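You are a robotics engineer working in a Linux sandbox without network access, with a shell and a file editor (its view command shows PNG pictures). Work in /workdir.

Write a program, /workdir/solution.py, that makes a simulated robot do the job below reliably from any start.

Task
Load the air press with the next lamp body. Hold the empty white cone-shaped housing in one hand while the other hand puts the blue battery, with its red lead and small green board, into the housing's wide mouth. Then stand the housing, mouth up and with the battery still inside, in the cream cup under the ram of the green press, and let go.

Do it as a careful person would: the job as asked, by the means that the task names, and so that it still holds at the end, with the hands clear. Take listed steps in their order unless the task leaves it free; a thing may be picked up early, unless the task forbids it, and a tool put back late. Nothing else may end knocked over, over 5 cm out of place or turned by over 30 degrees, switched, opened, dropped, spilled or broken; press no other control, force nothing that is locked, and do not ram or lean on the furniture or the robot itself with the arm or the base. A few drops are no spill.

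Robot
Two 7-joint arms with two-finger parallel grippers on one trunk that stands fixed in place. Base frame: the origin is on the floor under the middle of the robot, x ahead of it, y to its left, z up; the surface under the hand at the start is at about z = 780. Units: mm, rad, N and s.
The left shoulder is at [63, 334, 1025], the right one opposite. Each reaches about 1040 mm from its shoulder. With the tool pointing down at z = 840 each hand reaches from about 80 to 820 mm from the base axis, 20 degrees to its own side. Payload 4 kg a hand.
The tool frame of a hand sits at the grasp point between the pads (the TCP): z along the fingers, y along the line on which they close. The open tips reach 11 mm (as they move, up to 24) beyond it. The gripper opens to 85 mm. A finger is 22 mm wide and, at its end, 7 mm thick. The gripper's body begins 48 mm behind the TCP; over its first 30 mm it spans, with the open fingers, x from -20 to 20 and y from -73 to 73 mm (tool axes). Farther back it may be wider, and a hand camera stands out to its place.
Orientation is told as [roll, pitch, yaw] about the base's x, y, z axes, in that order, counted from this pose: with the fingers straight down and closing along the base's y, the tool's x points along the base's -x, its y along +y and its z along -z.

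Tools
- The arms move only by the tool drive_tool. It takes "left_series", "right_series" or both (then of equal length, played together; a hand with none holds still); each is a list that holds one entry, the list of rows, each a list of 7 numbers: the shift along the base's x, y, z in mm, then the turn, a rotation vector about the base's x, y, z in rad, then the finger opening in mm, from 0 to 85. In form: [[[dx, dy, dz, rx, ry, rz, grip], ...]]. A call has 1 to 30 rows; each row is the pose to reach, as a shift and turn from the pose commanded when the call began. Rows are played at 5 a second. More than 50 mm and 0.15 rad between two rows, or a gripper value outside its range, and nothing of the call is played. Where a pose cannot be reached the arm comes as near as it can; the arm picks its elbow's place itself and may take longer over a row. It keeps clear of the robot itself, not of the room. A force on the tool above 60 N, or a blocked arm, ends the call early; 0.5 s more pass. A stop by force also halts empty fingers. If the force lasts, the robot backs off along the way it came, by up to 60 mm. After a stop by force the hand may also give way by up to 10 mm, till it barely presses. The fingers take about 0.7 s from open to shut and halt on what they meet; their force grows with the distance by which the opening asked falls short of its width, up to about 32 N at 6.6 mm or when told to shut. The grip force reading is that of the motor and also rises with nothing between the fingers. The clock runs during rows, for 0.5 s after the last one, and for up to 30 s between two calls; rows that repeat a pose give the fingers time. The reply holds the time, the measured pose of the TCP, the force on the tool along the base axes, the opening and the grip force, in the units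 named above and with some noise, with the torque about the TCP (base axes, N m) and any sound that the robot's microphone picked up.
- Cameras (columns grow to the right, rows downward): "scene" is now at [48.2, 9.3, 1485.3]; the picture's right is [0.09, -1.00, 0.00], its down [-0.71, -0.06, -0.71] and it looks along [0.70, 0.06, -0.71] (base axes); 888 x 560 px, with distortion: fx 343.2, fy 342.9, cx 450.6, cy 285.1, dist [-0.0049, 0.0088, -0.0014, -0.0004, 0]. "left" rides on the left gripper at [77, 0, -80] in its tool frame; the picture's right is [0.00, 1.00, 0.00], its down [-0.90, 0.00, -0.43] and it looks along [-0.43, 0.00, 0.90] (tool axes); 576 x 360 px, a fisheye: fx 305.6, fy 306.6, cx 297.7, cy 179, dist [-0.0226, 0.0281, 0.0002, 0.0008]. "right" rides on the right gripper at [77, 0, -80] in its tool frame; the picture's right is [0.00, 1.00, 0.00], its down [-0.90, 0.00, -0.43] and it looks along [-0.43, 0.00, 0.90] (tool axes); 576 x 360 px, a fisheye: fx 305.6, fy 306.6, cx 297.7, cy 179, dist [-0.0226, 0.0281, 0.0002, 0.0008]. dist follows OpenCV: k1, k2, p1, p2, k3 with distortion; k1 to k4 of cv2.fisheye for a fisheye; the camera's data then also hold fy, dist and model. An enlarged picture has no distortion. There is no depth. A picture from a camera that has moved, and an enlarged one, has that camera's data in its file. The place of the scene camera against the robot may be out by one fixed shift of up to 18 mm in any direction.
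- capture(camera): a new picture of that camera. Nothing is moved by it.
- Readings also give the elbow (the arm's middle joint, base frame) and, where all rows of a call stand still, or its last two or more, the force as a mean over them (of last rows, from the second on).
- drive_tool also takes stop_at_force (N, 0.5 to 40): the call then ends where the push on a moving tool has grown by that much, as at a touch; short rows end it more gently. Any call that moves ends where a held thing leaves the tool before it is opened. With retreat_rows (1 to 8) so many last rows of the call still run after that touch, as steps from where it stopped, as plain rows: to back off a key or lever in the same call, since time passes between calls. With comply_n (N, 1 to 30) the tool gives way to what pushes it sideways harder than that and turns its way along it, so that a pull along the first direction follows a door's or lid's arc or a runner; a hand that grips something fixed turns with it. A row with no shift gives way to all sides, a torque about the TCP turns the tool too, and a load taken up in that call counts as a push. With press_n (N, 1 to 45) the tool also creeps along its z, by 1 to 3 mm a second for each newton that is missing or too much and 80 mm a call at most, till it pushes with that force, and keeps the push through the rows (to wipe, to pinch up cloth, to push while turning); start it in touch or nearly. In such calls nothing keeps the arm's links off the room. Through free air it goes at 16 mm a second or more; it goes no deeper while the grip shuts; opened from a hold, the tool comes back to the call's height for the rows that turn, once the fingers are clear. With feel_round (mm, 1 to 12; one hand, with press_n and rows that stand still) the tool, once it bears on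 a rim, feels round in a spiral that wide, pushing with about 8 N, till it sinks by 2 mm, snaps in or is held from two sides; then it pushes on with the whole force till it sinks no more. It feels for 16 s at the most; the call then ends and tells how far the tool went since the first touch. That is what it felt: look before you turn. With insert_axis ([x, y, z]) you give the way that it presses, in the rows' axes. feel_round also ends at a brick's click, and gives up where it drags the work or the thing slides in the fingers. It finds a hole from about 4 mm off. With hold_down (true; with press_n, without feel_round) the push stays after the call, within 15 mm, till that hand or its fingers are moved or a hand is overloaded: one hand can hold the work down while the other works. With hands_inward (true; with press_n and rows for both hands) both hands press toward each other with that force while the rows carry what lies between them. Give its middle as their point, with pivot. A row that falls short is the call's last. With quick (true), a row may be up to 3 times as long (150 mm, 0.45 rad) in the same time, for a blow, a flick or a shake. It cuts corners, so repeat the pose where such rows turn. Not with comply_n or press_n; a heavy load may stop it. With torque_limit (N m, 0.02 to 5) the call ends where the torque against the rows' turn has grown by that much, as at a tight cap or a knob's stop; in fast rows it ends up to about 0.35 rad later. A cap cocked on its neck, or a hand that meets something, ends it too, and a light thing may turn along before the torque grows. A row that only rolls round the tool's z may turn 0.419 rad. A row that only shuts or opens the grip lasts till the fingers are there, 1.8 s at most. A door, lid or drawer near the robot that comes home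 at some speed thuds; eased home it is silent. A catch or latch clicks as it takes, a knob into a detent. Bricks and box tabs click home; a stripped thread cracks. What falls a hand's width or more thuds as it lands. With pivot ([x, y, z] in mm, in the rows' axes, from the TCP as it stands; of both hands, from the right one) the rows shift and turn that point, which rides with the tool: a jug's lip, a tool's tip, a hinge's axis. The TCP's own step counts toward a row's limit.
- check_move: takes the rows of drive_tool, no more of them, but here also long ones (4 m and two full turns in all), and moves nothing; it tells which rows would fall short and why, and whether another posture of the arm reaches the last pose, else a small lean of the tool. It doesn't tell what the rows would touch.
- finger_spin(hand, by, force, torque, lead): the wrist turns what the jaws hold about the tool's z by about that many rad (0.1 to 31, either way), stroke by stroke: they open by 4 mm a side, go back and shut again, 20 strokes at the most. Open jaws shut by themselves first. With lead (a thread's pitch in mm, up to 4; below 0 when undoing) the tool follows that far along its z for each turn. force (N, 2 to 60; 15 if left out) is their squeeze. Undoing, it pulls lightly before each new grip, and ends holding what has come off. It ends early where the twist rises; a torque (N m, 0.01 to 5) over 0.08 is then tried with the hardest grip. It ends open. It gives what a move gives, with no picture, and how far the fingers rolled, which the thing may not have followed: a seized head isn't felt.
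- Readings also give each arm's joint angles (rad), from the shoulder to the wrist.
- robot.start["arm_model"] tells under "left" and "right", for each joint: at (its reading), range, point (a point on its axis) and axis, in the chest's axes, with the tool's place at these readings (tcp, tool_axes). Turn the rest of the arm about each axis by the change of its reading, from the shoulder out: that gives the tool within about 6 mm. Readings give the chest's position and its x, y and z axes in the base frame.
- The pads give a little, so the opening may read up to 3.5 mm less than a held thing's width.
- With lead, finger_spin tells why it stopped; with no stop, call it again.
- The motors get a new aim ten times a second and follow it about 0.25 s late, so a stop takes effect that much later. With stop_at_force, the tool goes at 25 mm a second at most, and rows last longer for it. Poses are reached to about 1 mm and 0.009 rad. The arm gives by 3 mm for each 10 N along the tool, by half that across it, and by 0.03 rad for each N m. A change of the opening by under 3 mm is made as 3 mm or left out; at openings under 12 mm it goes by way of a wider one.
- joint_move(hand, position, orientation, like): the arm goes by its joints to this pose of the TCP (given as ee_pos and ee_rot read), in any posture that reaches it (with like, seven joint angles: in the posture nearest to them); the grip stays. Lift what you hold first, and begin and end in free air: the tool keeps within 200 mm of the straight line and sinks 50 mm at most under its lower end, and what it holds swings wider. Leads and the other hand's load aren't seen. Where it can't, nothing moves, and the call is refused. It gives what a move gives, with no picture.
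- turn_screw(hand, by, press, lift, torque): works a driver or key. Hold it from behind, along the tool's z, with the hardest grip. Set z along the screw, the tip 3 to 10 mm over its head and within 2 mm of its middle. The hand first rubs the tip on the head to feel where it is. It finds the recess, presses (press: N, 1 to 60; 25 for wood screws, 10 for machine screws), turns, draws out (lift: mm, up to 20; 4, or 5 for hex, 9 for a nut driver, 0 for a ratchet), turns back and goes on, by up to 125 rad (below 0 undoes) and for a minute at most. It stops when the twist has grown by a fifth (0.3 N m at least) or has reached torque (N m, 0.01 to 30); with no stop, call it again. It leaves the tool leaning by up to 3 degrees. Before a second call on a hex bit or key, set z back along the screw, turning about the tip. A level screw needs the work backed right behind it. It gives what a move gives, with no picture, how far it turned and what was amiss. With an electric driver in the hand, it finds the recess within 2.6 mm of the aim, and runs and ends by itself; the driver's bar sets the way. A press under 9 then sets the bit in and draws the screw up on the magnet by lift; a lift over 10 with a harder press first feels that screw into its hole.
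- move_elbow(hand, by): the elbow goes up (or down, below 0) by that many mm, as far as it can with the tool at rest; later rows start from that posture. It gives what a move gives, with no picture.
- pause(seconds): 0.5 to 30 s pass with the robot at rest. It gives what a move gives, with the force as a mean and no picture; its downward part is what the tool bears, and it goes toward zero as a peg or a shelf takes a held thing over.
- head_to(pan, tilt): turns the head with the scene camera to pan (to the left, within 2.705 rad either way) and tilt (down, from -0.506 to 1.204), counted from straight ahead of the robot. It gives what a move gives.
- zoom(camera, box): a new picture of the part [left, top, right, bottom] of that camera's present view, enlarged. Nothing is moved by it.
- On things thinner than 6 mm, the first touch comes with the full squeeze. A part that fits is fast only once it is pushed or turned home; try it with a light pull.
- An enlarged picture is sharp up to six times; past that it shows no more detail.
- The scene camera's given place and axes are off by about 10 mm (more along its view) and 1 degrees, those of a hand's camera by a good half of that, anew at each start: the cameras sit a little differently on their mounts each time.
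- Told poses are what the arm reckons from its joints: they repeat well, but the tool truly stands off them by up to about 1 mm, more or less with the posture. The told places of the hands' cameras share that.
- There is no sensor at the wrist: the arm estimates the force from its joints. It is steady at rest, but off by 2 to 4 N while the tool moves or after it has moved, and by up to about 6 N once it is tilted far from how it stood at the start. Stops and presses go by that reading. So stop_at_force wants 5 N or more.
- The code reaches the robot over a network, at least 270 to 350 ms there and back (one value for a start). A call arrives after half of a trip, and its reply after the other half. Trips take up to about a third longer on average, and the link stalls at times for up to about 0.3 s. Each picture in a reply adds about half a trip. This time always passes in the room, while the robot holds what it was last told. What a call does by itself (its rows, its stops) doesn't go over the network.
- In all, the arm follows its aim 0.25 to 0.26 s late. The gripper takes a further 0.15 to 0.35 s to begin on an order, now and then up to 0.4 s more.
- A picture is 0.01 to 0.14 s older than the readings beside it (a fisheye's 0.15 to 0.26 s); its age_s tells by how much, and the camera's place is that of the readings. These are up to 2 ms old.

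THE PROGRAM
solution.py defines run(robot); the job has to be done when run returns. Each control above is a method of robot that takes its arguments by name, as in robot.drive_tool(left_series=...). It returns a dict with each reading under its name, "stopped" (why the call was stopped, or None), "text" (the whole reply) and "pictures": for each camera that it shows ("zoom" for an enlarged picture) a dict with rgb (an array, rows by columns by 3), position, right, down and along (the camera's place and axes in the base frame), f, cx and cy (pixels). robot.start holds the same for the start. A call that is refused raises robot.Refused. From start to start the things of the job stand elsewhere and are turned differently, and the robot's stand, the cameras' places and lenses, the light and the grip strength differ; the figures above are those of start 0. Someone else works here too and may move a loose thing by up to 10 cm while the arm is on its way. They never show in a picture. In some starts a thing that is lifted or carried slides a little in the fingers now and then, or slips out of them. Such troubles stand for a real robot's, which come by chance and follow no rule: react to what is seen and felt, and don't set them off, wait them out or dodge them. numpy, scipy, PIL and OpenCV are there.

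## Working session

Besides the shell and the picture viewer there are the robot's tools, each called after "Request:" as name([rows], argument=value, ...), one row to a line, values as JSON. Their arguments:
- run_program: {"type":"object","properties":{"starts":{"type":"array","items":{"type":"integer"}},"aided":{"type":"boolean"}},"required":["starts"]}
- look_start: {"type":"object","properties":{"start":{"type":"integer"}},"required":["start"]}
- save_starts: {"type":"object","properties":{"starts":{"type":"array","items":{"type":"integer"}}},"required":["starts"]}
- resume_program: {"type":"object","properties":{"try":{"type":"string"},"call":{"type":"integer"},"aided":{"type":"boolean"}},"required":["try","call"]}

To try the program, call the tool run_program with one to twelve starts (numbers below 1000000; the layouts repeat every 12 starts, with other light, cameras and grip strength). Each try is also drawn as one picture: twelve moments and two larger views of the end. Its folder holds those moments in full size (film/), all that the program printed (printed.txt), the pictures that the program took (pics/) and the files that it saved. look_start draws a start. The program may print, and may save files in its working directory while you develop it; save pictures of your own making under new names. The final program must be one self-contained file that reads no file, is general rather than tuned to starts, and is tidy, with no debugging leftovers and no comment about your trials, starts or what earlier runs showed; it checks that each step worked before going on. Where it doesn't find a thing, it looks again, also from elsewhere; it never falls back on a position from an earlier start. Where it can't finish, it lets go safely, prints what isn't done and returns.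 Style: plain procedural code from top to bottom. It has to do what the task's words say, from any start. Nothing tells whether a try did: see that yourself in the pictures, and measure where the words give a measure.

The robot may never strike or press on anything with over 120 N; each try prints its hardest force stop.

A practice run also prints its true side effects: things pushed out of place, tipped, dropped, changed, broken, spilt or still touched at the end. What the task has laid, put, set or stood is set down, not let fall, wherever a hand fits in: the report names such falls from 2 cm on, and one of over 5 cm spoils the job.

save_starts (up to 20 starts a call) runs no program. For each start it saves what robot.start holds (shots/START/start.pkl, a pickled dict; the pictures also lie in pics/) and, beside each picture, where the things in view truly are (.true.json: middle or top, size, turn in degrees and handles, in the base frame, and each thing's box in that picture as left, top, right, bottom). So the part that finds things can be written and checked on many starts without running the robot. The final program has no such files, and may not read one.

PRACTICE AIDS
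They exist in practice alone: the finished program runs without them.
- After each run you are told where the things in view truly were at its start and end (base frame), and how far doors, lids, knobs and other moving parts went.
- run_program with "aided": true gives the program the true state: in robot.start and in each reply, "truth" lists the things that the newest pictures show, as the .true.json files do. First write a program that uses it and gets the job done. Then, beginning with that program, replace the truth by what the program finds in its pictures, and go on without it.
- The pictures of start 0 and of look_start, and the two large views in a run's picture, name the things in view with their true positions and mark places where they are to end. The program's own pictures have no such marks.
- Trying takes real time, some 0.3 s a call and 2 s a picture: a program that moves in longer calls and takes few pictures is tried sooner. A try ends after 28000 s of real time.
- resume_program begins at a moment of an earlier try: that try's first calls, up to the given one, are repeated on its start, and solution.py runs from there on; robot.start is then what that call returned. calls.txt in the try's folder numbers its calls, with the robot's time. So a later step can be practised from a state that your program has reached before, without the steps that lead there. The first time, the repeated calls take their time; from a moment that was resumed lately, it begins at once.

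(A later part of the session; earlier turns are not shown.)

View /tmp/m.png

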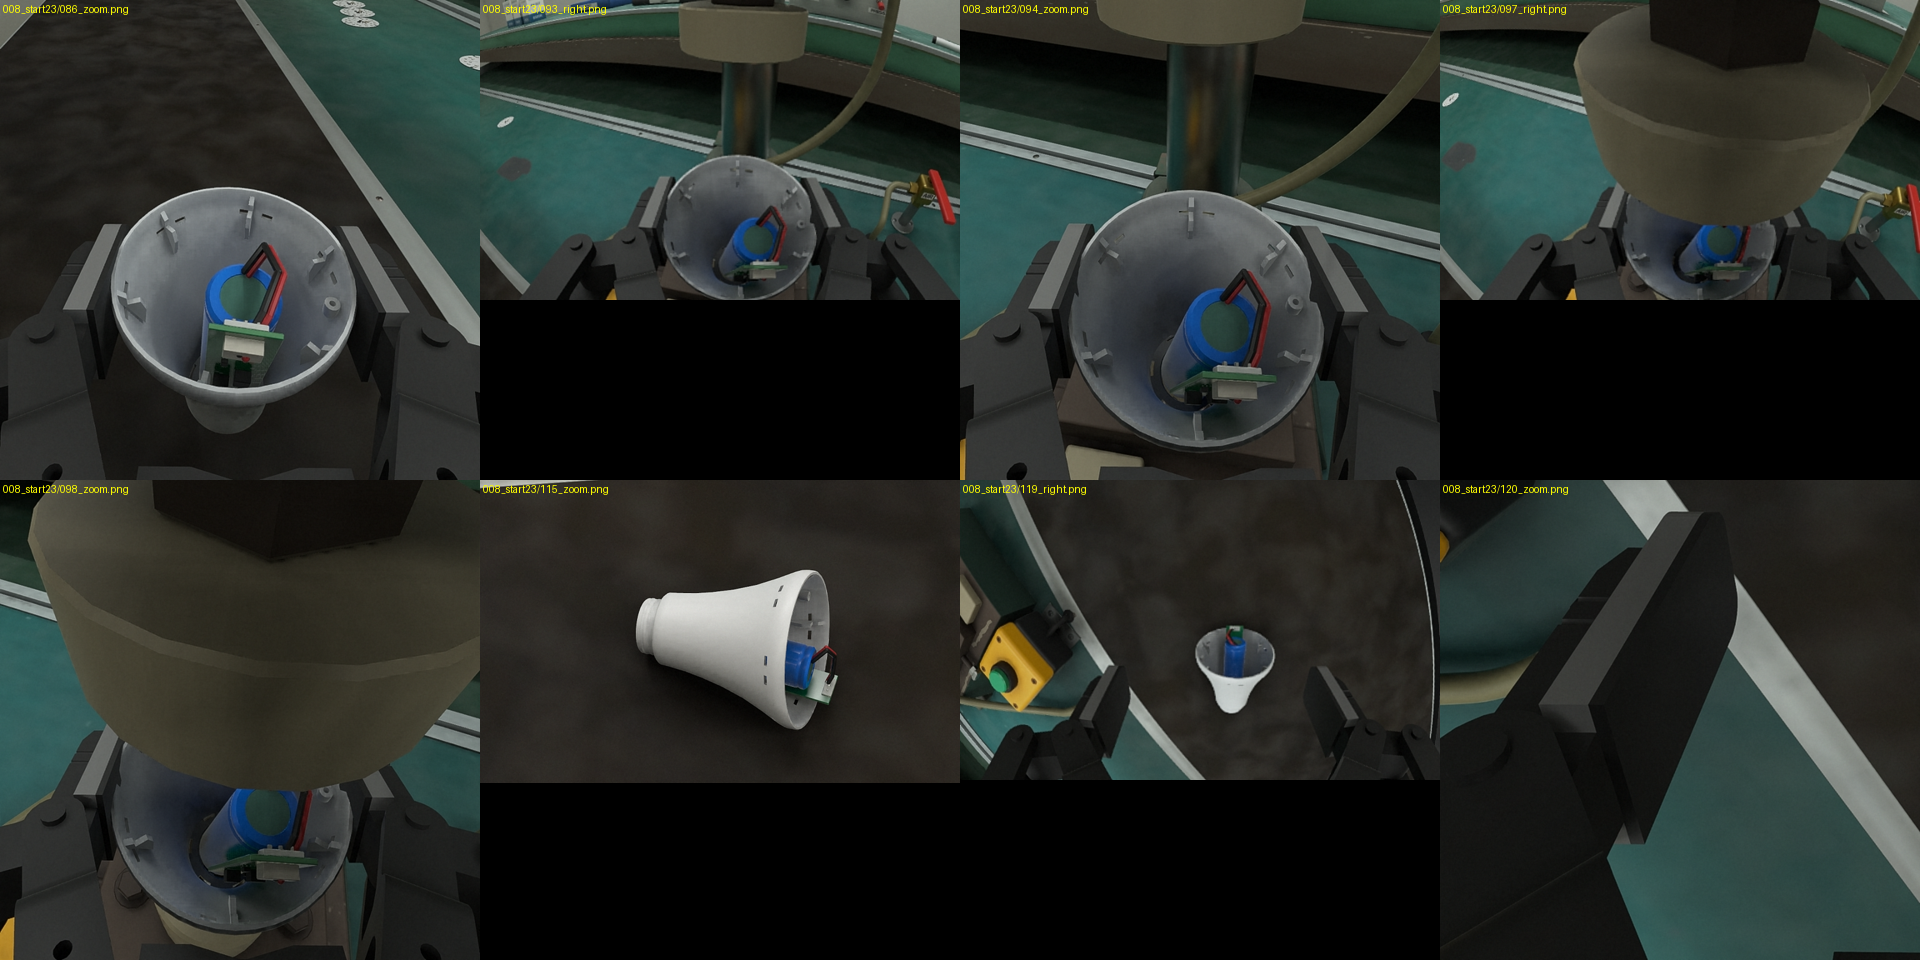

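```bash
cd /workdir && cat dev/main.py
```

```text
"""Put the battery into the lamp housing and stand the housing in the cup of the air press.

The right hand holds the housing from the side, the left hand takes the battery from above.
Things are found by laying their outlines over the pictures. Units are mm, rad and N.
A pose is a pair: for a thing its foot and its axis, for a hand its TCP and its axes as columns.
"""
import cv2
import numpy as np
from scipy.optimize import least_squares
from scipy.spatial.transform import Rotation

UP = np.array([0.0, 0.0, 1.0])
TABLE = 780.0
BENCH = ((250, 1000), (-650, 650))

# The robot.
TOOL_AT_ZERO = np.diag([-1.0, 1.0, -1.0])
SHOULDER = {"left": np.array([63, 334, 1025]), "right": np.array([63, -334, 1025])}
POSTURE = {"left": [0.26, 0.92, -0.08, 1.11, 0.07, 1.11, -1.9], "right": [-0.25, 1.1, -0.3, 2.1, 0.9, -1.2, 0.4]}
WRIST = 310            # from the TCP back to the middle of the wrist
SPAN = (285, 712)      # from the shoulder to the wrist
OPEN = 85

# Where and how the hands work.
TRAVEL_HEIGHT = TABLE + 200
MEETING = np.array([450.0, 0.0, TABLE + 30])    # the housing's foot while it takes the battery
MEETING_HEADING = 1.45
PRESS_HEADING = 0.35
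DIP = 0.17             # of the right hand's fingers below level
LEAN = 0.35            # of the left hand from upright

# The things. Profiles are radius and height; lying is the slope of the axis and the foot's height.
HOUSING = {
    "name": "housing", "hand": "right", "shade": "white", "height": 72.0, "patch": 72, "lying": (0.30, 11.8),
    "profile": np.array([(12.4, 0), (12.4, 9), (16.2, 14), (17.4, 24), (18.8, 30), (20.2, 36), (22.1, 42),
                         (24.3, 48), (27.0, 54), (29.9, 60), (32.6, 66), (33.6, 69), (33.5, 72)]),
    "support": 0.7, "lookout": (55, 0, -100), "ready": OPEN, "shut": 57, "held": (59, 70),
}
BATTERY = {
    "name": "battery", "hand": "left", "shade": "blue", "height": 65.0, "patch": 20, "lying": (0.0, 9.3),
    "profile": np.array([(9.3, 0.2), (9.3, 64.8)]),
    "support": 0.45, "lookout": (0, 0, -120), "ready": 48, "shut": 0, "held": (12, 34),
}
RIM, SQUEEZED_RIM = 33.4, 31.75    # the thin housing goes a little oval in the grip
# Points on the battery's red lead and white plug: toward the board, sideways, and up.
LEAD = np.array([(-7, 6, 72), (-2, 7, 73), (2.5, 6.5, 73), (7, 5, 73), (10, 4, 72)])
PLUG = np.array([(11, -2, 74), (11, 2, 74), (13, -2, 74), (13, 2, 74)])
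CUP_BORE, CUP_RING, CUP_DEPTH, CUP_HEIGHT = 22.5, 29.5, 33.0, 124.0


class Stuck(Exception):
    """The job cannot be taken further."""


# ---------------------------------------------------------------- geometry

def unit(v):
    return v / (np.linalg.norm(v, axis=-1, keepdims=True) + 1e-12)


def level(heading):
    return np.array([np.cos(heading), np.sin(heading), 0.0])


def across(axis):
    u = unit(np.cross(axis, [0.3, 0.8, 0.52]))
    return u, np.cross(axis, u)


def grid(*ranges):
    """All combinations of steps, from pairs of half width and step."""
    steps = [np.arange(-half, half + 1e-6, step) for half, step in ranges]
    return np.stack(np.meshgrid(*steps), -1).reshape(-1, len(ranges))


def turned(vector):
    return Rotation.from_rotvec(vector).as_matrix()


def righting(axis):
    """The least turn that stands this axis upright."""
    return turned(unit(np.cross(axis, UP)) * np.arccos(np.clip(axis[2], -1, 1)))


def side_axes(axis, forward, dip=DIP):
    """Tool axes for a grip across a thing, with the camera toward its top."""
    x, z = np.cos(dip) * axis + np.sin(dip) * forward, np.cos(dip) * forward - np.sin(dip) * axis
    return np.column_stack([x, np.cross(z, x), z])


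def end_axes(axis, side, lean=LEAN):
    """Tool axes for a grip over a thing's top, leaning to the side where the camera is."""
    x, z = np.cos(lean) * side - np.sin(lean) * axis, -np.cos(lean) * axis - np.sin(lean) * side
    return np.column_stack([x, np.cross(z, x), z])


# ---------------------------------------------------------------- outlines: points and outward normals

def oval(centre, axis, eye, radius, narrow=None, way=None, count=90):
    """A ring about the axis; it may have the smaller radius narrow along one way."""
    v = across(axis)[0] if way is None else unit(way - (way @ axis) * axis)
    u, v = radius * np.cross(v, axis), (narrow or radius) * v
    angle = np.arange(count)[:, None] * 2 * np.pi / count
    radial = np.cos(angle) * u + np.sin(angle) * v
    normals = unit(np.cross(centre + radial - eye, np.cos(angle) * v - np.sin(angle) * u))
    return centre + radial, normals * np.sign(np.sum(normals * radial, 1, keepdims=True))


def silhouette(profile, foot, axis, eye):
    """The outer edge of a round body as seen from the eye."""
    h = np.linspace(profile[0, 1], profile[-1, 1], 40)
    r = np.interp(h, profile[:, 1], profile[:, 0])
    slope = np.gradient(r, h)
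    eye_height = (eye - foot) @ axis
    toward = eye - foot - eye_height * axis
    cosine = (r + slope * (eye_height - h)) / (np.linalg.norm(toward) + 1e-6)
    ok = np.abs(cosine) < 1
    parts = [oval(foot + h[i] * axis, axis, eye, r[i], count=int(3 * r[i])) for i in (0, -1)]
    for side in (-1, 1):
        radial = (np.outer(cosine[ok], unit(toward))
                  + np.outer(side * np.sqrt(1 - cosine[ok] ** 2), np.cross(axis, unit(toward))))
        parts.append((foot + np.outer(h[ok], axis) + r[ok, None] * radial, unit(radial - np.outer(slope[ok], axis))))
    points, normals = (np.vstack(part) for part in zip(*parts))
    rays = points[:, None] - foot + np.arange(-80, 80, 1.0)[:, None] * unit(points - eye)[:, None]
    along = rays @ axis
    off = np.linalg.norm(rays - along[..., None] * axis, axis=-1)
    clear = (off > np.interp(along, profile[:, 1], profile[:, 0], 0, 0) - 0.25).all(1)
    return points[clear], normals[clear]


def outline_of(thing):
    return lambda foot, axis, eye: silhouette(thing["profile"], foot, axis, eye)


def cup_outline(mouth, axis, eye):
    """Both edges of the bright ring on top of the cup."""
    inner, outer = oval(mouth, axis, eye, CUP_BORE), oval(mouth, axis, eye, CUP_RING, count=30)
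    return np.vstack([inner[0], outer[0]]), np.vstack([-inner[1], outer[1]])


def pad_outline(tcp, axes, eye):
    """The edges of the open fingers that a hand's camera sees."""
    lines = [((10.7, 43.6, -25), (10.7, 43.6, 8), 12), ((10.7, 50, -25), (10.7, 50, 8), 12),
             ((10.7, 44.6, 9), (10.7, 49, 9), 8), ((10.7, 44.6, -26), (10.7, 49, -26), 5),
             ((7.7, 42.6, 9), (-5.7, 42.6, 9), 8), ((-10.7, 42.6, -21), (-10.7, 42.6, 4), 8)]
    points, tangents = [], []
    for mirror in ([1, 1, 1], [1, -1, 1]):
        for start, end, count in lines:
            points += list(tcp + (np.linspace(start, end, count) * mirror) @ axes.T)
            tangents += [axes @ (np.subtract(end, start) * mirror)] * count
    return np.array(points), unit(np.cross(tangents, np.array(points) - eye))


# ---------------------------------------------------------------- pictures

def project(pic, points):
    d = np.asarray(points, float) - pic["position"]
    x, y, z = d @ pic["right"], d @ pic["down"], d @ pic["along"]
    k = pic.get("dist")
    if pic.get("model") == "fisheye":
        r = np.hypot(x, y) + 1e-9
        angle = np.arctan2(r, z)
        s = angle * np.polyval([k[3], k[2], k[1], k[0], 1], angle ** 2) / r
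        x, y = x * s, y * s
    else:
        x, y = x / np.maximum(z, 1), y / np.maximum(z, 1)
        if k is not None:
            r2 = np.minimum(x * x + y * y, 4)
            s = np.polyval([k[4], k[1], k[0], 1], r2)
            x, y = (x * s + 2 * k[2] * x * y + k[3] * (r2 + 2 * x * x),
                    y * s + 2 * k[3] * x * y + k[2] * (r2 + 2 * y * y))
    return np.stack([pic["f"] * x + pic["cx"], pic.get("fy", pic["f"]) * y + pic["cy"]], -1)


def in_view(pic, uv):
    rows, columns = pic["rgb"].shape[:2]
    return (uv[..., 0] > 2) & (uv[..., 0] < columns - 3) & (uv[..., 1] > 2) & (uv[..., 1] < rows - 3)


def sample(image, uv):
    flat = uv.reshape(-1, 2)
    padded = np.vstack([flat, np.zeros((-len(flat) % 512, 2))]).astype(np.float32).reshape(-1, 512, 2)
    values = cv2.remap(image, padded, None, cv2.INTER_LINEAR, borderMode=cv2.BORDER_REPLICATE)
    return values.reshape((-1,) + image.shape[2:])[:len(flat)].reshape(uv.shape[:-1] + image.shape[2:])


def shade(pic, kind, blur=0.8):
    """An image of positive values that is high where the picture has this kind of colour."""
    rgb = cv2.GaussianBlur(pic["rgb"].astype(np.float32), (0, 0), blur)
    r, g, b = rgb[..., 0], rgb[..., 1], rgb[..., 2]
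    if kind == "white":
        return rgb.min(2) + 25
    if kind == "cream":
        return r + 25
    if kind == "blue":
        return np.clip(2 * (b - np.maximum(r, g)) / (b + 25), -0.1, 0.6) + 0.6
    if kind == "yellow":
        return np.clip((np.minimum(r, 1.4 * g) - 2 * b) / 120, 0, 1) + 0.3
    if kind == "red":
        return np.clip(2 * (r - g) / (r + 25), 0, 1)
    return rgb + 15


def patches(pic, kind, height, size):
    """Places on the bench where the picture holds a patch of this colour and size, strongest first."""
    x, y = np.meshgrid(*[np.arange(low, high, size / 8) for low, high in BENCH])
    points = np.stack([x, y, np.full_like(x, height)], -1)
    uv = project(pic, points)
    disc = cv2.getStructuringElement(cv2.MORPH_ELLIPSE, (5, 5))
    plan = cv2.morphologyEx(np.log(sample(shade(pic, kind), uv)), cv2.MORPH_OPEN, disc)
    strength = cv2.GaussianBlur(plan, (0, 0), 2) - cv2.GaussianBlur(plan, (0, 0), 6)
    peaks = (strength == cv2.dilate(strength, np.ones((9, 9)))) & (strength > 0.08) & in_view(pic, uv)
    return list(points[peaks][np.argsort(-strength[peaks])])


def pixel_normals(pic, points, normals):
    """Where outline points lie in a picture, their normals there, and the pixels to a mm."""
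    uv = project(pic, points)
    tangent = unit(project(pic, points + 0.1 * np.cross(normals, unit(points - pic["position"]))) - uv)
    normal = np.stack([tangent[..., 1], -tangent[..., 0]], -1)
    scale = 10 * np.sum(normal * (project(pic, points + 0.1 * normals) - uv), -1)
    return uv, normal * np.sign(scale)[..., None], np.abs(scale) + 1e-6


def contrast(image, uv, step):
    """The fall in value across an outline, and the mean value there."""
    inner, outer = sample(image, uv - step), sample(image, uv + step)
    if image.ndim == 2:
        return inner - outer, (inner + outer) / 2
    return np.linalg.norm(inner - outer, axis=-1), (inner + outer).mean(-1) / 2


def scan(view, outline, poses, shifts, slack):
    """Try each pose at each shift; give the score, from 0 to 1, and the pose that suits the edges best."""
    pic, image = view
    best = (-1.0, *poses[0])
    for place, axis in poses:
        points, normals = outline(place, axis, pic["position"])
        _, normal, scale = pixel_normals(pic, points, normals)
        uv = project(pic, points + shifts[:, None])
        fall, value = contrast(image, uv, normal * max(1.2, slack * np.median(scale)))
        score = (np.clip(fall / value / 0.35, -0.3, 1) * in_view(pic, uv)).mean(1)
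        if score.max() > best[0]:
            best = (float(score.max()), place + shifts[score.argmax()], axis)
    return best


def edges(view, points, normals, reach):
    """The edge within reach of each outline point that is in view, and whether there is one."""
    pic, image = view
    uv, normal, scale = pixel_normals(pic, points, normals)
    width = max(3.0, reach * np.median(scale))
    steps = np.arange(-width, width + 0.01, 0.25)
    fall, value = contrast(image, uv[:, None] + steps[:, None] * normal[:, None], normal[:, None])
    fall = fall / value.mean(1, keepdims=True)
    best = (np.minimum(fall, 0.15 + 0.3 * fall) * np.exp(-0.7 * (steps / width) ** 2)).argmax(1)
    good = (fall[np.arange(len(best)), best] > 0.04) & (best > 0) & (best < len(steps) - 1)
    keep = in_view(pic, uv)
    return points[keep], (uv + steps[best, None] * normal)[keep], normal[keep], scale[keep], good[keep]


def fit(views, outline, place, axis, tilt=1e-4, reaches=(3, 2, 1.2, 0.8)):
    """Draw an outline onto the edges near it; give the pose and the share of the outline that they bear out."""
    first_place, first_axis, support = place, axis, 0.0
    for reach in reaches:
        found = [edges(view, *outline(place, axis, view[0]["position"]), reach) for view in views]
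        scale, good = (np.concatenate([part[i] for part in found]) for i in (3, 4))
        if good.sum() < 20:
            return place, axis, 0.0
        spin = np.array(across(axis)) / 50

        def misses(x):
            turn = turned(x[3:] @ spin)
            return np.concatenate([
                np.sum((project(view[0], place + x[:3] + (points - place) @ turn.T) - uv) * normal, 1)
                for view, (points, uv, normal, _, _) in zip(views, found)]) / scale

        def cost(x):
            miss = misses(x)[good] * 4 / reach
            return np.r_[np.sign(miss) * np.sqrt(np.log1p(miss ** 2)), (place + x[:3] - first_place) / 30,
                         (turned(x[3:] @ spin) @ axis - first_axis) / tilt]

        x = least_squares(cost, np.zeros(5), max_nfev=15).x
        support = float(np.mean(good & (np.abs(misses(x)) < np.maximum(0.6, 0.7 / scale))))
        place, axis = place + x[:3], turned(x[3:] @ spin) @ axis
    return place, axis, support


# ---------------------------------------------------------------- moving

def tool(rig, hand):
    turn = Rotation.from_euler("xyz", rig["now"][hand + "_ee_rot"]).as_matrix()
    return np.array(rig["now"][hand + "_ee_pos"], float), turn @ TOOL_AT_ZERO


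def way_to(rig, hand, place, axes):
    tcp, now = tool(rig, hand)
    return place - tcp, Rotation.from_matrix(axes @ now.T).as_rotvec()


def arrived(rig, hand, place, axes):
    shift, turn = way_to(rig, hand, place, axes)
    return np.linalg.norm(shift) < 4 and np.linalg.norm(turn) < 0.05


def drive(rig, hand, rows, **options):
    reply = rig["robot"].drive_tool(**{hand + "_series": [rows]}, **options)
    rig["now"].update(reply)
    return reply["stopped"]


def move(rig, hand, place, axes=None, step=25, **options):
    """Go straight to a pose, by step mm a row at most. Tells whether the hand got there."""
    axes = tool(rig, hand)[1] if axes is None else axes
    for _ in range(3):
        shift, turn = way_to(rig, hand, place, axes)
        count = int(max(1, np.ceil(np.linalg.norm(shift) / step), np.ceil(np.linalg.norm(turn) / 0.1)))
        rows = [[*(np.r_[shift, turn] * (i + 1) / count).tolist(), rig["grip"][hand]] for i in range(min(count, 30))]
        if drive(rig, hand, rows, **options):
            return False
        if count <= 30:
            break
    return arrived(rig, hand, place, axes)


def set_grip(rig, hand, width):
    rig["grip"][hand] = float(width)
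    drive(rig, hand, [[0, 0, 0, 0, 0, 0, float(width)]] * 2)


def swing(rig, hand, place, axes):
    """Go by the joints to a pose, in the arm's working posture."""
    orientation = Rotation.from_matrix(axes @ TOOL_AT_ZERO).as_euler("xyz").tolist()
< truncated lines 335-491 >
...after another."""
    for number, pan in enumerate((-0.1, 0.4, -0.6)):
        if number:
            stand_by(rig, thing["hand"], number % 2)
        rig["robot"].head_to(pan=pan, tilt=0.8)
        seen = sight(rig, "scene", thing) or sight(rig, thing["hand"], thing)
        if seen:
            return seen
    raise Stuck("the %s was not found" % thing["name"])


def cup_near(rig, camera, pic, place, radius):
    """The middle of the cup's mouth within a radius of a place, or None."""
    zoomed = close_up(rig, camera, pic, place, radius + 35)
    view = (zoomed, shade(zoomed, "cream"))
    shifts = grid((radius, 2.5), (radius, 2.5), (0, 1))
    _, mouth, _ = scan(view, cup_outline, [(place, UP)], shifts, 2)
    mouth, _, support = fit([view], cup_outline, mouth, UP)
    right_size = abs(mouth[2] - place[2]) < 5 + 0.08 * np.linalg.norm(mouth - pic["position"])
    if support < 0.55 or not right_size:
        return None
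    return mouth if camera != "scene" else at_height(zoomed, mouth, place[2])


def measure_cup(rig, mouth):
    """Look into the cup with the empty right hand, from afar and then from where it will hold the housing."""
    forward = level(PRESS_HEADING)
    axes = side_axes(UP, forward)
    lookout = mouth - 140 * forward + 80 * UP
    travel(rig, "right", lookout, axes)
    mouth = cup_near(rig, "right", picture(rig, "right"), mouth, 60)
    if mouth is not None:
        move(rig, "right", mouth - 45 * forward + 42 * UP, axes)
        mouth = cup_near(rig, "right", picture(rig, "right"), mouth, 15)
        move(rig, "right", lookout, axes)
    return mouth


def find_cup(rig):
    """The middle of the cup's mouth. The press is told by the yellow box of its button."""
    for number, pan in enumerate((-0.1, -0.5, -0.3)):
        stand_by(rig, "right", number % 2)
        rig["robot"].head_to(pan=pan, tilt=0.8)
        pic = picture(rig, "scene")
        for box in patches(pic, "yellow", TABLE + CUP_HEIGHT, 30)[:3]:
            mouth = cup_near(rig, "scene", pic, box, 220)
            mouth = None if mouth is None else measure_cup(rig, mouth)
            if mouth is not None:
                return mouth
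    raise Stuck("the cup of the press was not found")


def see_rim(rig, expected, axis=UP):
    """The housing's foot and axis, from its rim near an expected point, and whether the battery is in it."""
    axes = tool(rig, "right")[1]
    narrow = SQUEEZED_RIM if holds(rig, HOUSING) else RIM

    def outline(centre, way, eye):
        return oval(centre, way, eye, RIM, narrow, axes[:, 1])

    pic = close_up(rig, "right", picture(rig, "right"), expected, 52)
    view = (pic, shade(pic, "white"))
    poses = [(expected, turned(tip * axes[:, 1]) @ axis) for tip in (0, -0.12, 0.12, -0.25, 0.25)]
    _, centre, axis = scan(view, outline, poses, grid((12, 1), (5, 1), (14, 1)) @ axes.T, 0.6)
    centre, axis, support = fit([view], outline, centre, axis, 0.1, (2, 1.5, 1, 0.7))
    if support < 0.7:
        return None
    inside = np.vstack([oval(centre, axis, pic["position"], radius)[0] for radius in range(4, 32, 3)])
    blue = np.mean(sample(shade(pic, "blue"), project(pic, inside)) > 1.15)
    return centre - HOUSING["height"] * axis, axis, blue > 0.01


def carried(rig, thing):
    """Where a held thing is, if it lies in the hand as it was last seen."""
    tcp, axes = tool(rig, thing["hand"])
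    foot, axis = rig["in hand"][thing["name"]]
    return tcp + axes @ foot, axes @ axis


def note_in_hand(rig, thing, foot, axis):
    tcp, axes = tool(rig, thing["hand"])
    rig["in hand"][thing["name"]] = ((foot - tcp) @ axes, axis @ axes)


def check_housing(rig):
    """Measure how the housing lies in the right hand. Tells whether it is there, and notes if it is loaded."""
    for _ in range(2):
        if not holds(rig, HOUSING):
            return False
        foot, axis = carried(rig, HOUSING)
        seen = see_rim(rig, foot + HOUSING["height"] * axis, axis)
        if seen:
            note_in_hand(rig, HOUSING, *seen[:2])
            rig["loaded"] = seen[2]
            return True
        move(rig, "right", tool(rig, "right")[0] + 10 * UP)
    put_back(rig, HOUSING)
    return False


def check_battery(rig):
    """Measure with both hands' cameras how the battery lies in the left hand. Tells whether it is there."""
    if not holds(rig, BATTERY):
        return False
    foot, axis = carried(rig, BATTERY)
    tcp, axes = tool(rig, "left")
    pics = [close_up(rig, camera, picture(rig, camera), foot + 25 * axis, 60) for camera in ("left", "right")]
    views = [(pic, shade(pic, "blue")) for pic in pics]
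    tips = [turned(tip * axes[:, 1]) for tip in np.arange(-0.4, 0.41, 0.1)]
    poses = [(tcp + tip @ (foot - tcp), tip @ axis) for tip in tips]
    _, foot, axis = scan(views[0], outline_of(BATTERY), poses, grid((12, 2), (4, 1), (14, 2)) @ axes.T, 1)
    foot, axis, support = fit(views, outline_of(BATTERY), foot, axis, 0.1, (6, 4, 2.5, 1.5, 1))
    if support < 0.35:
        put_back(rig, BATTERY)
        return False
    note_in_hand(rig, BATTERY, foot, axis)
    return True


# ---------------------------------------------------------------- the steps

def grips(thing, foot, axis, board):
    """The ways to grip a thing, best first."""
    standing = axis[2] > 0.7
    if thing is HOUSING:
        forwards = [level(heading) for heading in np.arange(0.5, 1.9, 0.05)]
        return [(foot + 63 * axis, side_axes(axis, forward))
                for forward in (forwards if standing else [unit(axis[2] * axis - UP)])]
    if not standing:
        leaning = [end_axes(axis, UP, lean) for lean in (0.9, 1.1, 1.3)]
        return [(foot + 53 * axis + 17 * axes[:, 2] / axes[2, 2], axes) for axes in leaning]
    edge = np.cross(UP, board)
    ways = [(side, np.zeros(3)) for side in sorted((board, -board), key=lambda side: -side[1])]
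    ways += [(side, 3 * board) for side in sorted((edge, -edge), key=lambda side: side[0])]
    return [(foot + 70 * UP + 3 * side + offset, end_axes(UP, side)) for side, offset in ways]


def choose_grip(thing, seen):
    for place, axes in grips(thing, *seen):
        if all(in_reach(thing["hand"], place - back * axes[:, 2], axes) for back in (0, 55)):
            return place, axes
    raise Stuck("the %s is out of reach" % thing["name"])


def approach(rig, thing, seen):
    """Bring the open fingers round a thing, looking again at each stage.

    Gives whether they are round it, and the newest sighting.
    """
    hand = thing["hand"]
    for stage, tolerance in (("lookout", 45), ("close", 12), ("round", 6)):
        place, axes = choose_grip(thing, seen)
        if stage == "lookout":
            there = travel(rig, hand, nearest_in_reach(hand, place + axes @ thing["lookout"], axes), axes)
        elif stage == "close":
            there = move(rig, hand, place - 55 * axes[:, 2], axes)
        else:
            rig["grip"][hand] = float(thing["ready"])
            there = move(rig, hand, place, axes, step=10, stop_at_force=10)
        before, seen = seen, sight(rig, hand, thing, seen[0])
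        if not (there and seen and np.linalg.norm(seen[0] - before[0]) < tolerance and seen[1] @ before[1] > 0.9
                and np.trace(choose_grip(thing, seen)[1].T @ axes) > 2.8):
            if stage != "lookout":
                move(rig, hand, nearest_in_reach(hand, place - 55 * axes[:, 2], axes), axes)
                move(rig, hand, nearest_in_reach(hand, place + axes @ thing["lookout"], axes), axes)
            return False, seen
    return True, seen


def take(rig, thing):
    """Pick a thing off the bench and lift it a little."""
    hand, seen = thing["hand"], None
    for _ in range(7):
        if rig["grip"][hand] != OPEN:
            set_grip(rig, hand, OPEN)
        round_it, seen = approach(rig, thing, seen or find(rig, thing))
        if not round_it:
            continue
        set_grip(rig, hand, thing["shut"])
        note_in_hand(rig, thing, *seen[:2])
        rig["taken from"][thing["name"]] = tool(rig, hand)
        move(rig, hand, tool(rig, hand)[0] + 30 * UP, step=10)
        if holds(rig, thing):
            return
        set_grip(rig, hand, OPEN)
        stand_by(rig, hand)
        seen = None
    raise Stuck("the %s could not be picked up" % thing["name"])


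def put_back(rig, thing):
    """Set a held thing down where it was taken from, and draw the hand away."""
    hand = thing["hand"]
    place, axes = rig["taken from"][thing["name"]]
    travel(rig, hand, place + 30 * UP, axes)
    move(rig, hand, place, axes, step=2, stop_at_force=6)
    set_grip(rig, hand, thing["ready"])
    move(rig, hand, nearest_in_reach(hand, tool(rig, hand)[0] - 70 * axes[:, 2], axes), step=15)


def upright_at(rig, thing, foot, heading):
    """The hand's pose that has the held thing upright on this foot, with the jaws square to the heading."""
    held_foot, held_axis = rig["in hand"][thing["name"]]
    axes = (side_axes if thing is HOUSING else end_axes)(UP, level(heading))
    axes = righting(axes @ held_axis) @ axes
    return foot - axes @ held_foot, axes


def hold_out(rig, foot):
    """Hold the housing upright, low over the bench, with the hand to the right of it."""
    place, axes = upright_at(rig, HOUSING, foot, MEETING_HEADING)
    if tool(rig, "right")[1][2, 0] > 0.8 and tool(rig, "right")[0][2] < TABLE + 130:
        move(rig, "right", place, axes)
    else:
        travel(rig, "right", place, axes)


def room_below(rig):
    """How far the left hand may sink before the battery nears the housing's floor or a finger its wall."""
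    tcp, axes = tool(rig, "left")
    floor = carried(rig, HOUSING)[0]
    half = rig["now"]["left_width"] / 2 + 10
    fingers = tcp + (grid((11, 11), (half, half), (30, 5)) - [0, 0, 7]) @ axes.T - floor
    wall = np.interp(np.linalg.norm(fingers[:, :2], axis=1) + 2.5, *HOUSING["profile"][:-1].T, right=74)
    return min((fingers[:, 2] - wall).min(), carried(rig, BATTERY)[0][2] - floor[2] - 8)


def load_battery(rig):
    """Lower the held battery into the held housing and let it go. Tells whether it is then inside."""
    hold_out(rig, MEETING)
    over = MEETING + (HOUSING["height"] + 15) * UP
    place, axes = upright_at(rig, BATTERY, over, MEETING_HEADING)
    travel(rig, "left", place + 90 * level(MEETING_HEADING), axes)
    if not (holds(rig, BATTERY) and check_housing(rig)):
        return False
    move(rig, "right", *upright_at(rig, HOUSING, MEETING, MEETING_HEADING))
    for _ in range(3):
        move(rig, "left", *upright_at(rig, BATTERY, over, MEETING_HEADING))
        if not (check_battery(rig) and holds(rig, HOUSING)):
            return False
        foot, axis = carried(rig, BATTERY)
        if np.linalg.norm(foot - over) < 4 and axis[2] > 0.997:
            break
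    move(rig, "left", *upright_at(rig, BATTERY, over, MEETING_HEADING))
    move(rig, "left", tool(rig, "left")[0] - room_below(rig) * UP, step=5, stop_at_force=6)
    in_mouth = carried(rig, BATTERY)[0][2] < MEETING[2] + 32 and holds(rig, HOUSING)
    if in_mouth and holds(rig, BATTERY):
        set_grip(rig, "left", rig["now"]["left_width"] + 5)
    move(rig, "left", np.r_[tool(rig, "left")[0][:2], place[2]], step=12)
    move(rig, "left", place + 150 * level(MEETING_HEADING) + 20 * UP)
    return check_housing(rig) and rig["loaded"]


def lower_into_cup(rig, mouth):
    """Lower the housing till it stands on the cup's floor. Where it meets the socket's edge, try beside that."""
    seat = mouth - CUP_DEPTH * UP
    offsets = [np.zeros(3)] + [1.8 * level(PRESS_HEADING + angle) for angle in np.array([0, 3, 1, 4, 2, 5]) * np.pi / 3]
    for offset in offsets + offsets[:1]:
        move(rig, "right", *upright_at(rig, HOUSING, seat + offset + 15 * UP, PRESS_HEADING), step=5, stop_at_force=8)
        move(rig, "right", *upright_at(rig, HOUSING, seat + offset - 1.5 * UP, PRESS_HEADING), step=1, stop_at_force=5)
        if not holds(rig, HOUSING) or carried(rig, HOUSING)[0][2] < seat[2] + 4:
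            return


def stand_in_cup(rig, mouth):
    """Stand the loaded housing in the cup and let go. Tells whether it then stands there with the battery."""
    forward = level(PRESS_HEADING)
    over, seat = mouth + 14 * UP, mouth - CUP_DEPTH * UP
    place, axes = upright_at(rig, HOUSING, over - 120 * forward, PRESS_HEADING)
    move(rig, "right", np.r_[tool(rig, "right")[0][:2] + 0.3 * (place - tool(rig, "right")[0])[:2], place[2]])
    if holds(rig, HOUSING):
        move(rig, "right", place, axes)
    for _ in range(3):
        for foot in (over - 50 * forward, over):
            if holds(rig, HOUSING):
                move(rig, "right", *upright_at(rig, HOUSING, foot, PRESS_HEADING), step=15)
            if not (check_housing(rig) and rig["loaded"]):
                move(rig, "right", place, axes)
                return False
        move(rig, "right", *upright_at(rig, HOUSING, over, PRESS_HEADING))
        lower_into_cup(rig, mouth)
        set_grip(rig, "right", OPEN)
        move(rig, "right", tool(rig, "right")[0] - 70 * forward + 15 * UP, step=15)
        seen = see_rim(rig, seat + (HOUSING["height"] + 3) * UP)
        if not seen or (seen[0][2] < seat[2] + 4 and seen[1][2] > 0.995 and seen[2]):
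            move(rig, "right", place - 30 * forward, axes)
            return bool(seen)
        move(rig, "right", seen[0] + 63 * seen[1], side_axes(UP, forward), step=10, stop_at_force=10)
        set_grip(rig, "right", HOUSING["shut"])
        note_in_hand(rig, HOUSING, *seen[:2])
        move(rig, "right", np.r_[tool(rig, "right")[0][:2], place[2]], step=10)
    move(rig, "right", place, axes)
    raise Stuck("the housing does not go down into the cup")


def do_job(rig):
    stand_by(rig, "left")
    mouth = find_cup(rig)
    stand_by(rig, "right")
    for _ in range(8):
        if not holds(rig, HOUSING):
            stand_by(rig, "left")
            take(rig, HOUSING)
        hold_out(rig, MEETING)
        if not check_housing(rig):
            continue
        if not rig["loaded"]:
            if not holds(rig, BATTERY):
                take(rig, BATTERY)
            if not load_battery(rig):
                continue
        stand_by(rig, "left")
        if stand_in_cup(rig, mouth):
            return
    raise Stuck("the housing or the battery kept leaving the hand")


def run(robot):
    rig = {"robot": robot, "now": dict(robot.start), "grip": {"left": float(OPEN), "right": float(OPEN)},
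           "mount": {"left": [], "right": []}, "in hand": {}, "taken from": {}, "loaded": False}
    try:
        do_job(rig)
        print("The housing stands in the cup of the press with the battery inside.")
    except (Stuck, robot.Refused) as trouble:
        print("Not done: the loaded housing does not stand in the press, as %s." % trouble)
        for thing in (BATTERY, HOUSING):
            if holds(rig, thing):
                put_back(rig, thing)
                stand_by(rig, thing["hand"])
```

```bash
cd /workdir && cat dev/logw.py dev/io_.py dev/mont.py dev/kin.py; ls runs; ls runs/008_start23 runs/008_start23/pics | head -80
```

```text
# ---- dev logging
import pickle, functools, traceback
LOG = []; TXT = []; TT = {}
def _strip(x):
    y = dict(x); y['pictures'] = {c: {k: v for k, v in p.items() if k != 'rgb'} for c, p in x.get('pictures', {}).items()}
    return y
def _f(x):
    if isinstance(x, dict): return x.get('name', 'pic' if 'rgb' in x else 'rig')
    if isinstance(x, np.ndarray):
        if x.ndim == 2: return 'R(z%s x%s)' % (_f(x[:, 2]), _f(x[:, 0])) if x.shape == (3, 3) else 'arr'
        return '[' + ' '.join(('%.1f' if abs(x).max() > 1.5 else '%.3f') % v for v in x) + ']'
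    if isinstance(x, (tuple, list)): return '(' + ', '.join(_f(v) for v in x) + ')'
    if isinstance(x, (float, np.floating)): return '%.2f' % x
    return str(x)
class Proxy:
    def __init__(s, r): s.r = r; s.start = r.start; s.Refused = r.Refused; LOG.append(('start', {}, _strip(r.start)))
    def __getattr__(s, n):
        def f(**kw):
            x = getattr(s.r, n)(**kw); LOG.append((n, kw, _strip(x)))
            for t in x.get('truth', []): TT[t['name']] = t
            if n in ('drive_tool', 'joint_move'):
                h = kw.get('hand') or ('left' if 'left_series' in kw else 'right')
                TXT.append('  #%d %.0fs %s %s %s w%s g%s F%s q%s %s %s | %s' % (len(LOG) - 1, x['clock'], n[:5], h, x[h + '_ee_pos'], x[h + '_width'], x[h + '_grasp_force'], x[h + '_wrist_force'], ' '.join('%.1f' % q for q in x[h + '_joint angles']), 'STOP ' + x['stopped'] if x['stopped'] else '', [l for l in x['text'].split('\n') if 'sound' in l or 'hear' in l or 'short' in l] or '', ' '.join('%s%s t%s' % (k[0], TT[k]['centre'], TT[k].get('tilt')) for k in ('fitted housing', 'battery') if k in TT)))
            return x
        return f
def _wrap(name):
    g = globals()[name]
    def w(*a, **k):
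        r = g(*a, **k)
        if name == 'fit': TXT.append('      fit#%d %s' % (len(LOG) - 1, _f(r)))
        else: TXT.append('%s#%d %s -> %s' % (name, len(LOG) - 1, _f([x for x in a if not (isinstance(x, dict) and 'name' not in x)]), _f(r)))
        return r
    globals()[name] = w
for _n in 'fit sight cup_near see_rim check_battery approach room_below load_battery stand_in_cup put_back'.split(): _wrap(_n)
_run = run
def run(robot):
    try: _run(Proxy(robot))
    except Exception: TXT.append(traceback.format_exc()); raise
    finally:
        pickle.dump(LOG, open('log.pkl', 'wb')); open('log.txt', 'w').write('\n'.join(TXT) + '\n')
import json, numpy as np, cv2
def load(path):
    path = path.replace('.png','')
    d = json.load(open(path + '.json'))
    for k in ('position','right','down','along','dist'):
        if k in d: d[k] = np.array(d[k], float)
    d['rgb'] = cv2.imread(path + '.png')[..., ::-1].copy()
    return d
import pickle, glob
def pics_of(d):
    """pictures of a logged try: list of (call index, name, picture, last readings, truth)"""
    L = pickle.load(open(d + '/log.pkl', 'rb'))
    files = sorted(glob.glob(d + '/pics/*.png'))
    out = []; last = None
    first = {f.split('_')[-1][:-4]: f for f in files if '/000_' in f}
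    rest = [f for f in files if '/000_' not in f]
    for i, (n, kw, r) in enumerate(L):
        if 'left_ee_pos' in r: last = r
        for c, p in r.get('pictures', {}).items():
            f = first[c] if i == 0 else rest.pop(0)
            assert f.endswith(c + '.png'), (f, c)
            p = dict(p); p['rgb'] = cv2.imread(f)[..., ::-1].copy(); p['file'] = f
            out.append((i, kw.get('camera', c) + ('Z' if c == 'zoom' else ''), p, last, {t['name']: t for t in r.get('truth', [])}))
    return out
import sys
from PIL import Image, ImageDraw
def mont(files, out, cols=3, w=592, h=None):
    ims=[Image.open(f).convert('RGB') for f in files]
    ims=[i.resize((w,int(i.height*w/i.width))) if h is None or i.height*w/i.width<=h else i.resize((int(i.width*h/i.height),h)) for i in ims]
    rows=[ims[i:i+cols] for i in range(0,len(ims),cols)]
    W=Image.new('RGB',(w*cols,sum(max(i.height for i in r) for r in rows)))
    y=0;k=0
    for r in rows:
        for j,i in enumerate(r):
            W.paste(i,(j*w,y)); ImageDraw.Draw(W).text((j*w+3,y+3),'/'.join(files[k].split('/')[-3::2]),fill=(255,255,0)); k+=1
        y+=max(i.height for i in r)
    W.save(out)
if __name__=='__main__':
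    mont(sys.argv[4:],sys.argv[1],int(sys.argv[2]),int(sys.argv[3]))
import numpy as np, pickle
from scipy.spatial.transform import Rotation as Rot
from scipy.optimize import least_squares
def fk(m, q, chest=np.array([0, 0, 1024.8])):
    R = np.eye(3); t = np.zeros(3); pts = []
    for a, p, q0, qi in zip(m['axis'], m['point'], m['at'], q):
        a = np.array(a); p = np.array(p)
        pts.append(R @ p + t + chest)
        Ri = Rot.from_rotvec(a / np.linalg.norm(a) * (qi - q0)).as_matrix()
        t = t + R @ (p - Ri @ p); R = R @ Ri
    return R @ np.array(m['tcp']) + t + chest, R @ np.array(m['tool_axes']).T, np.array(pts)
def ik(m, p, R, q0, w=0.5):
    lo, hi = np.array(m['range']).T
    def f(q):
        a, B, _ = fk(m, q)
        return np.r_[a - p, 300 * Rot.from_matrix(B @ R.T).as_rotvec(), w * (q - q0)]
    s = least_squares(f, np.clip(q0, lo + 1e-3, hi - 1e-3), bounds=(lo, hi))
    return s.x, np.linalg.norm(s.fun[:6])
002_start1
003_start0
004_start0
005_start0
006_start1
006_start10
006_start11
006_start12
006_start2
006_start3
006_start4
006_start5
006_start6
006_start7
006_start8
006_start9
007_start1
007_start11
007_start3
007_start4
007_start7
007_start8
008_start20
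008_start21
008_start23
runs/008_start23:
calls.txt
film
film.png
log.pkl
log.txt
pics
printed.txt
solution.py

runs/008_start23/pics:
000_left.json
000_left.png
000_right.json
000_right.png
000_scene.json
000_scene.png
008_scene.json
008_scene.png
009_zoom.json
009_zoom.png
013_right.json
013_right.png
014_zoom.json
014_zoom.png
016_right.json
016_right.png
017_zoom.json
017_zoom.png
025_scene.json
025_scene.png
026_zoom.json
026_zoom.png
030_right.json
030_right.png
031_zoom.json
031_zoom.png
033_right.json
033_right.png
034_zoom.json
034_zoom.png
037_right.json
037_right.png
038_zoom.json
038_zoom.png
043_right.json
043_right.png
044_zoom.json
044_zoom.png
047_scene.json
047_scene.png
048_zoom.json
048_zoom.png
052_left.json
052_left.png
053_zoom.json
053_zoom.png
055_left.json
055_left.png
056_zoom.json
056_zoom.png
059_left.json
059_left.png
060_zoom.json
060_zoom.png
069_right.json
069_right.png
070_zoom.json
070_zoom.png
073_left.json
073_left.png
074_zoom.json
074_zoom.png
076_right.json
076_right.png
077_zoom.json
077_zoom.png
085_right.json
085_right.png
086_zoom.json
```

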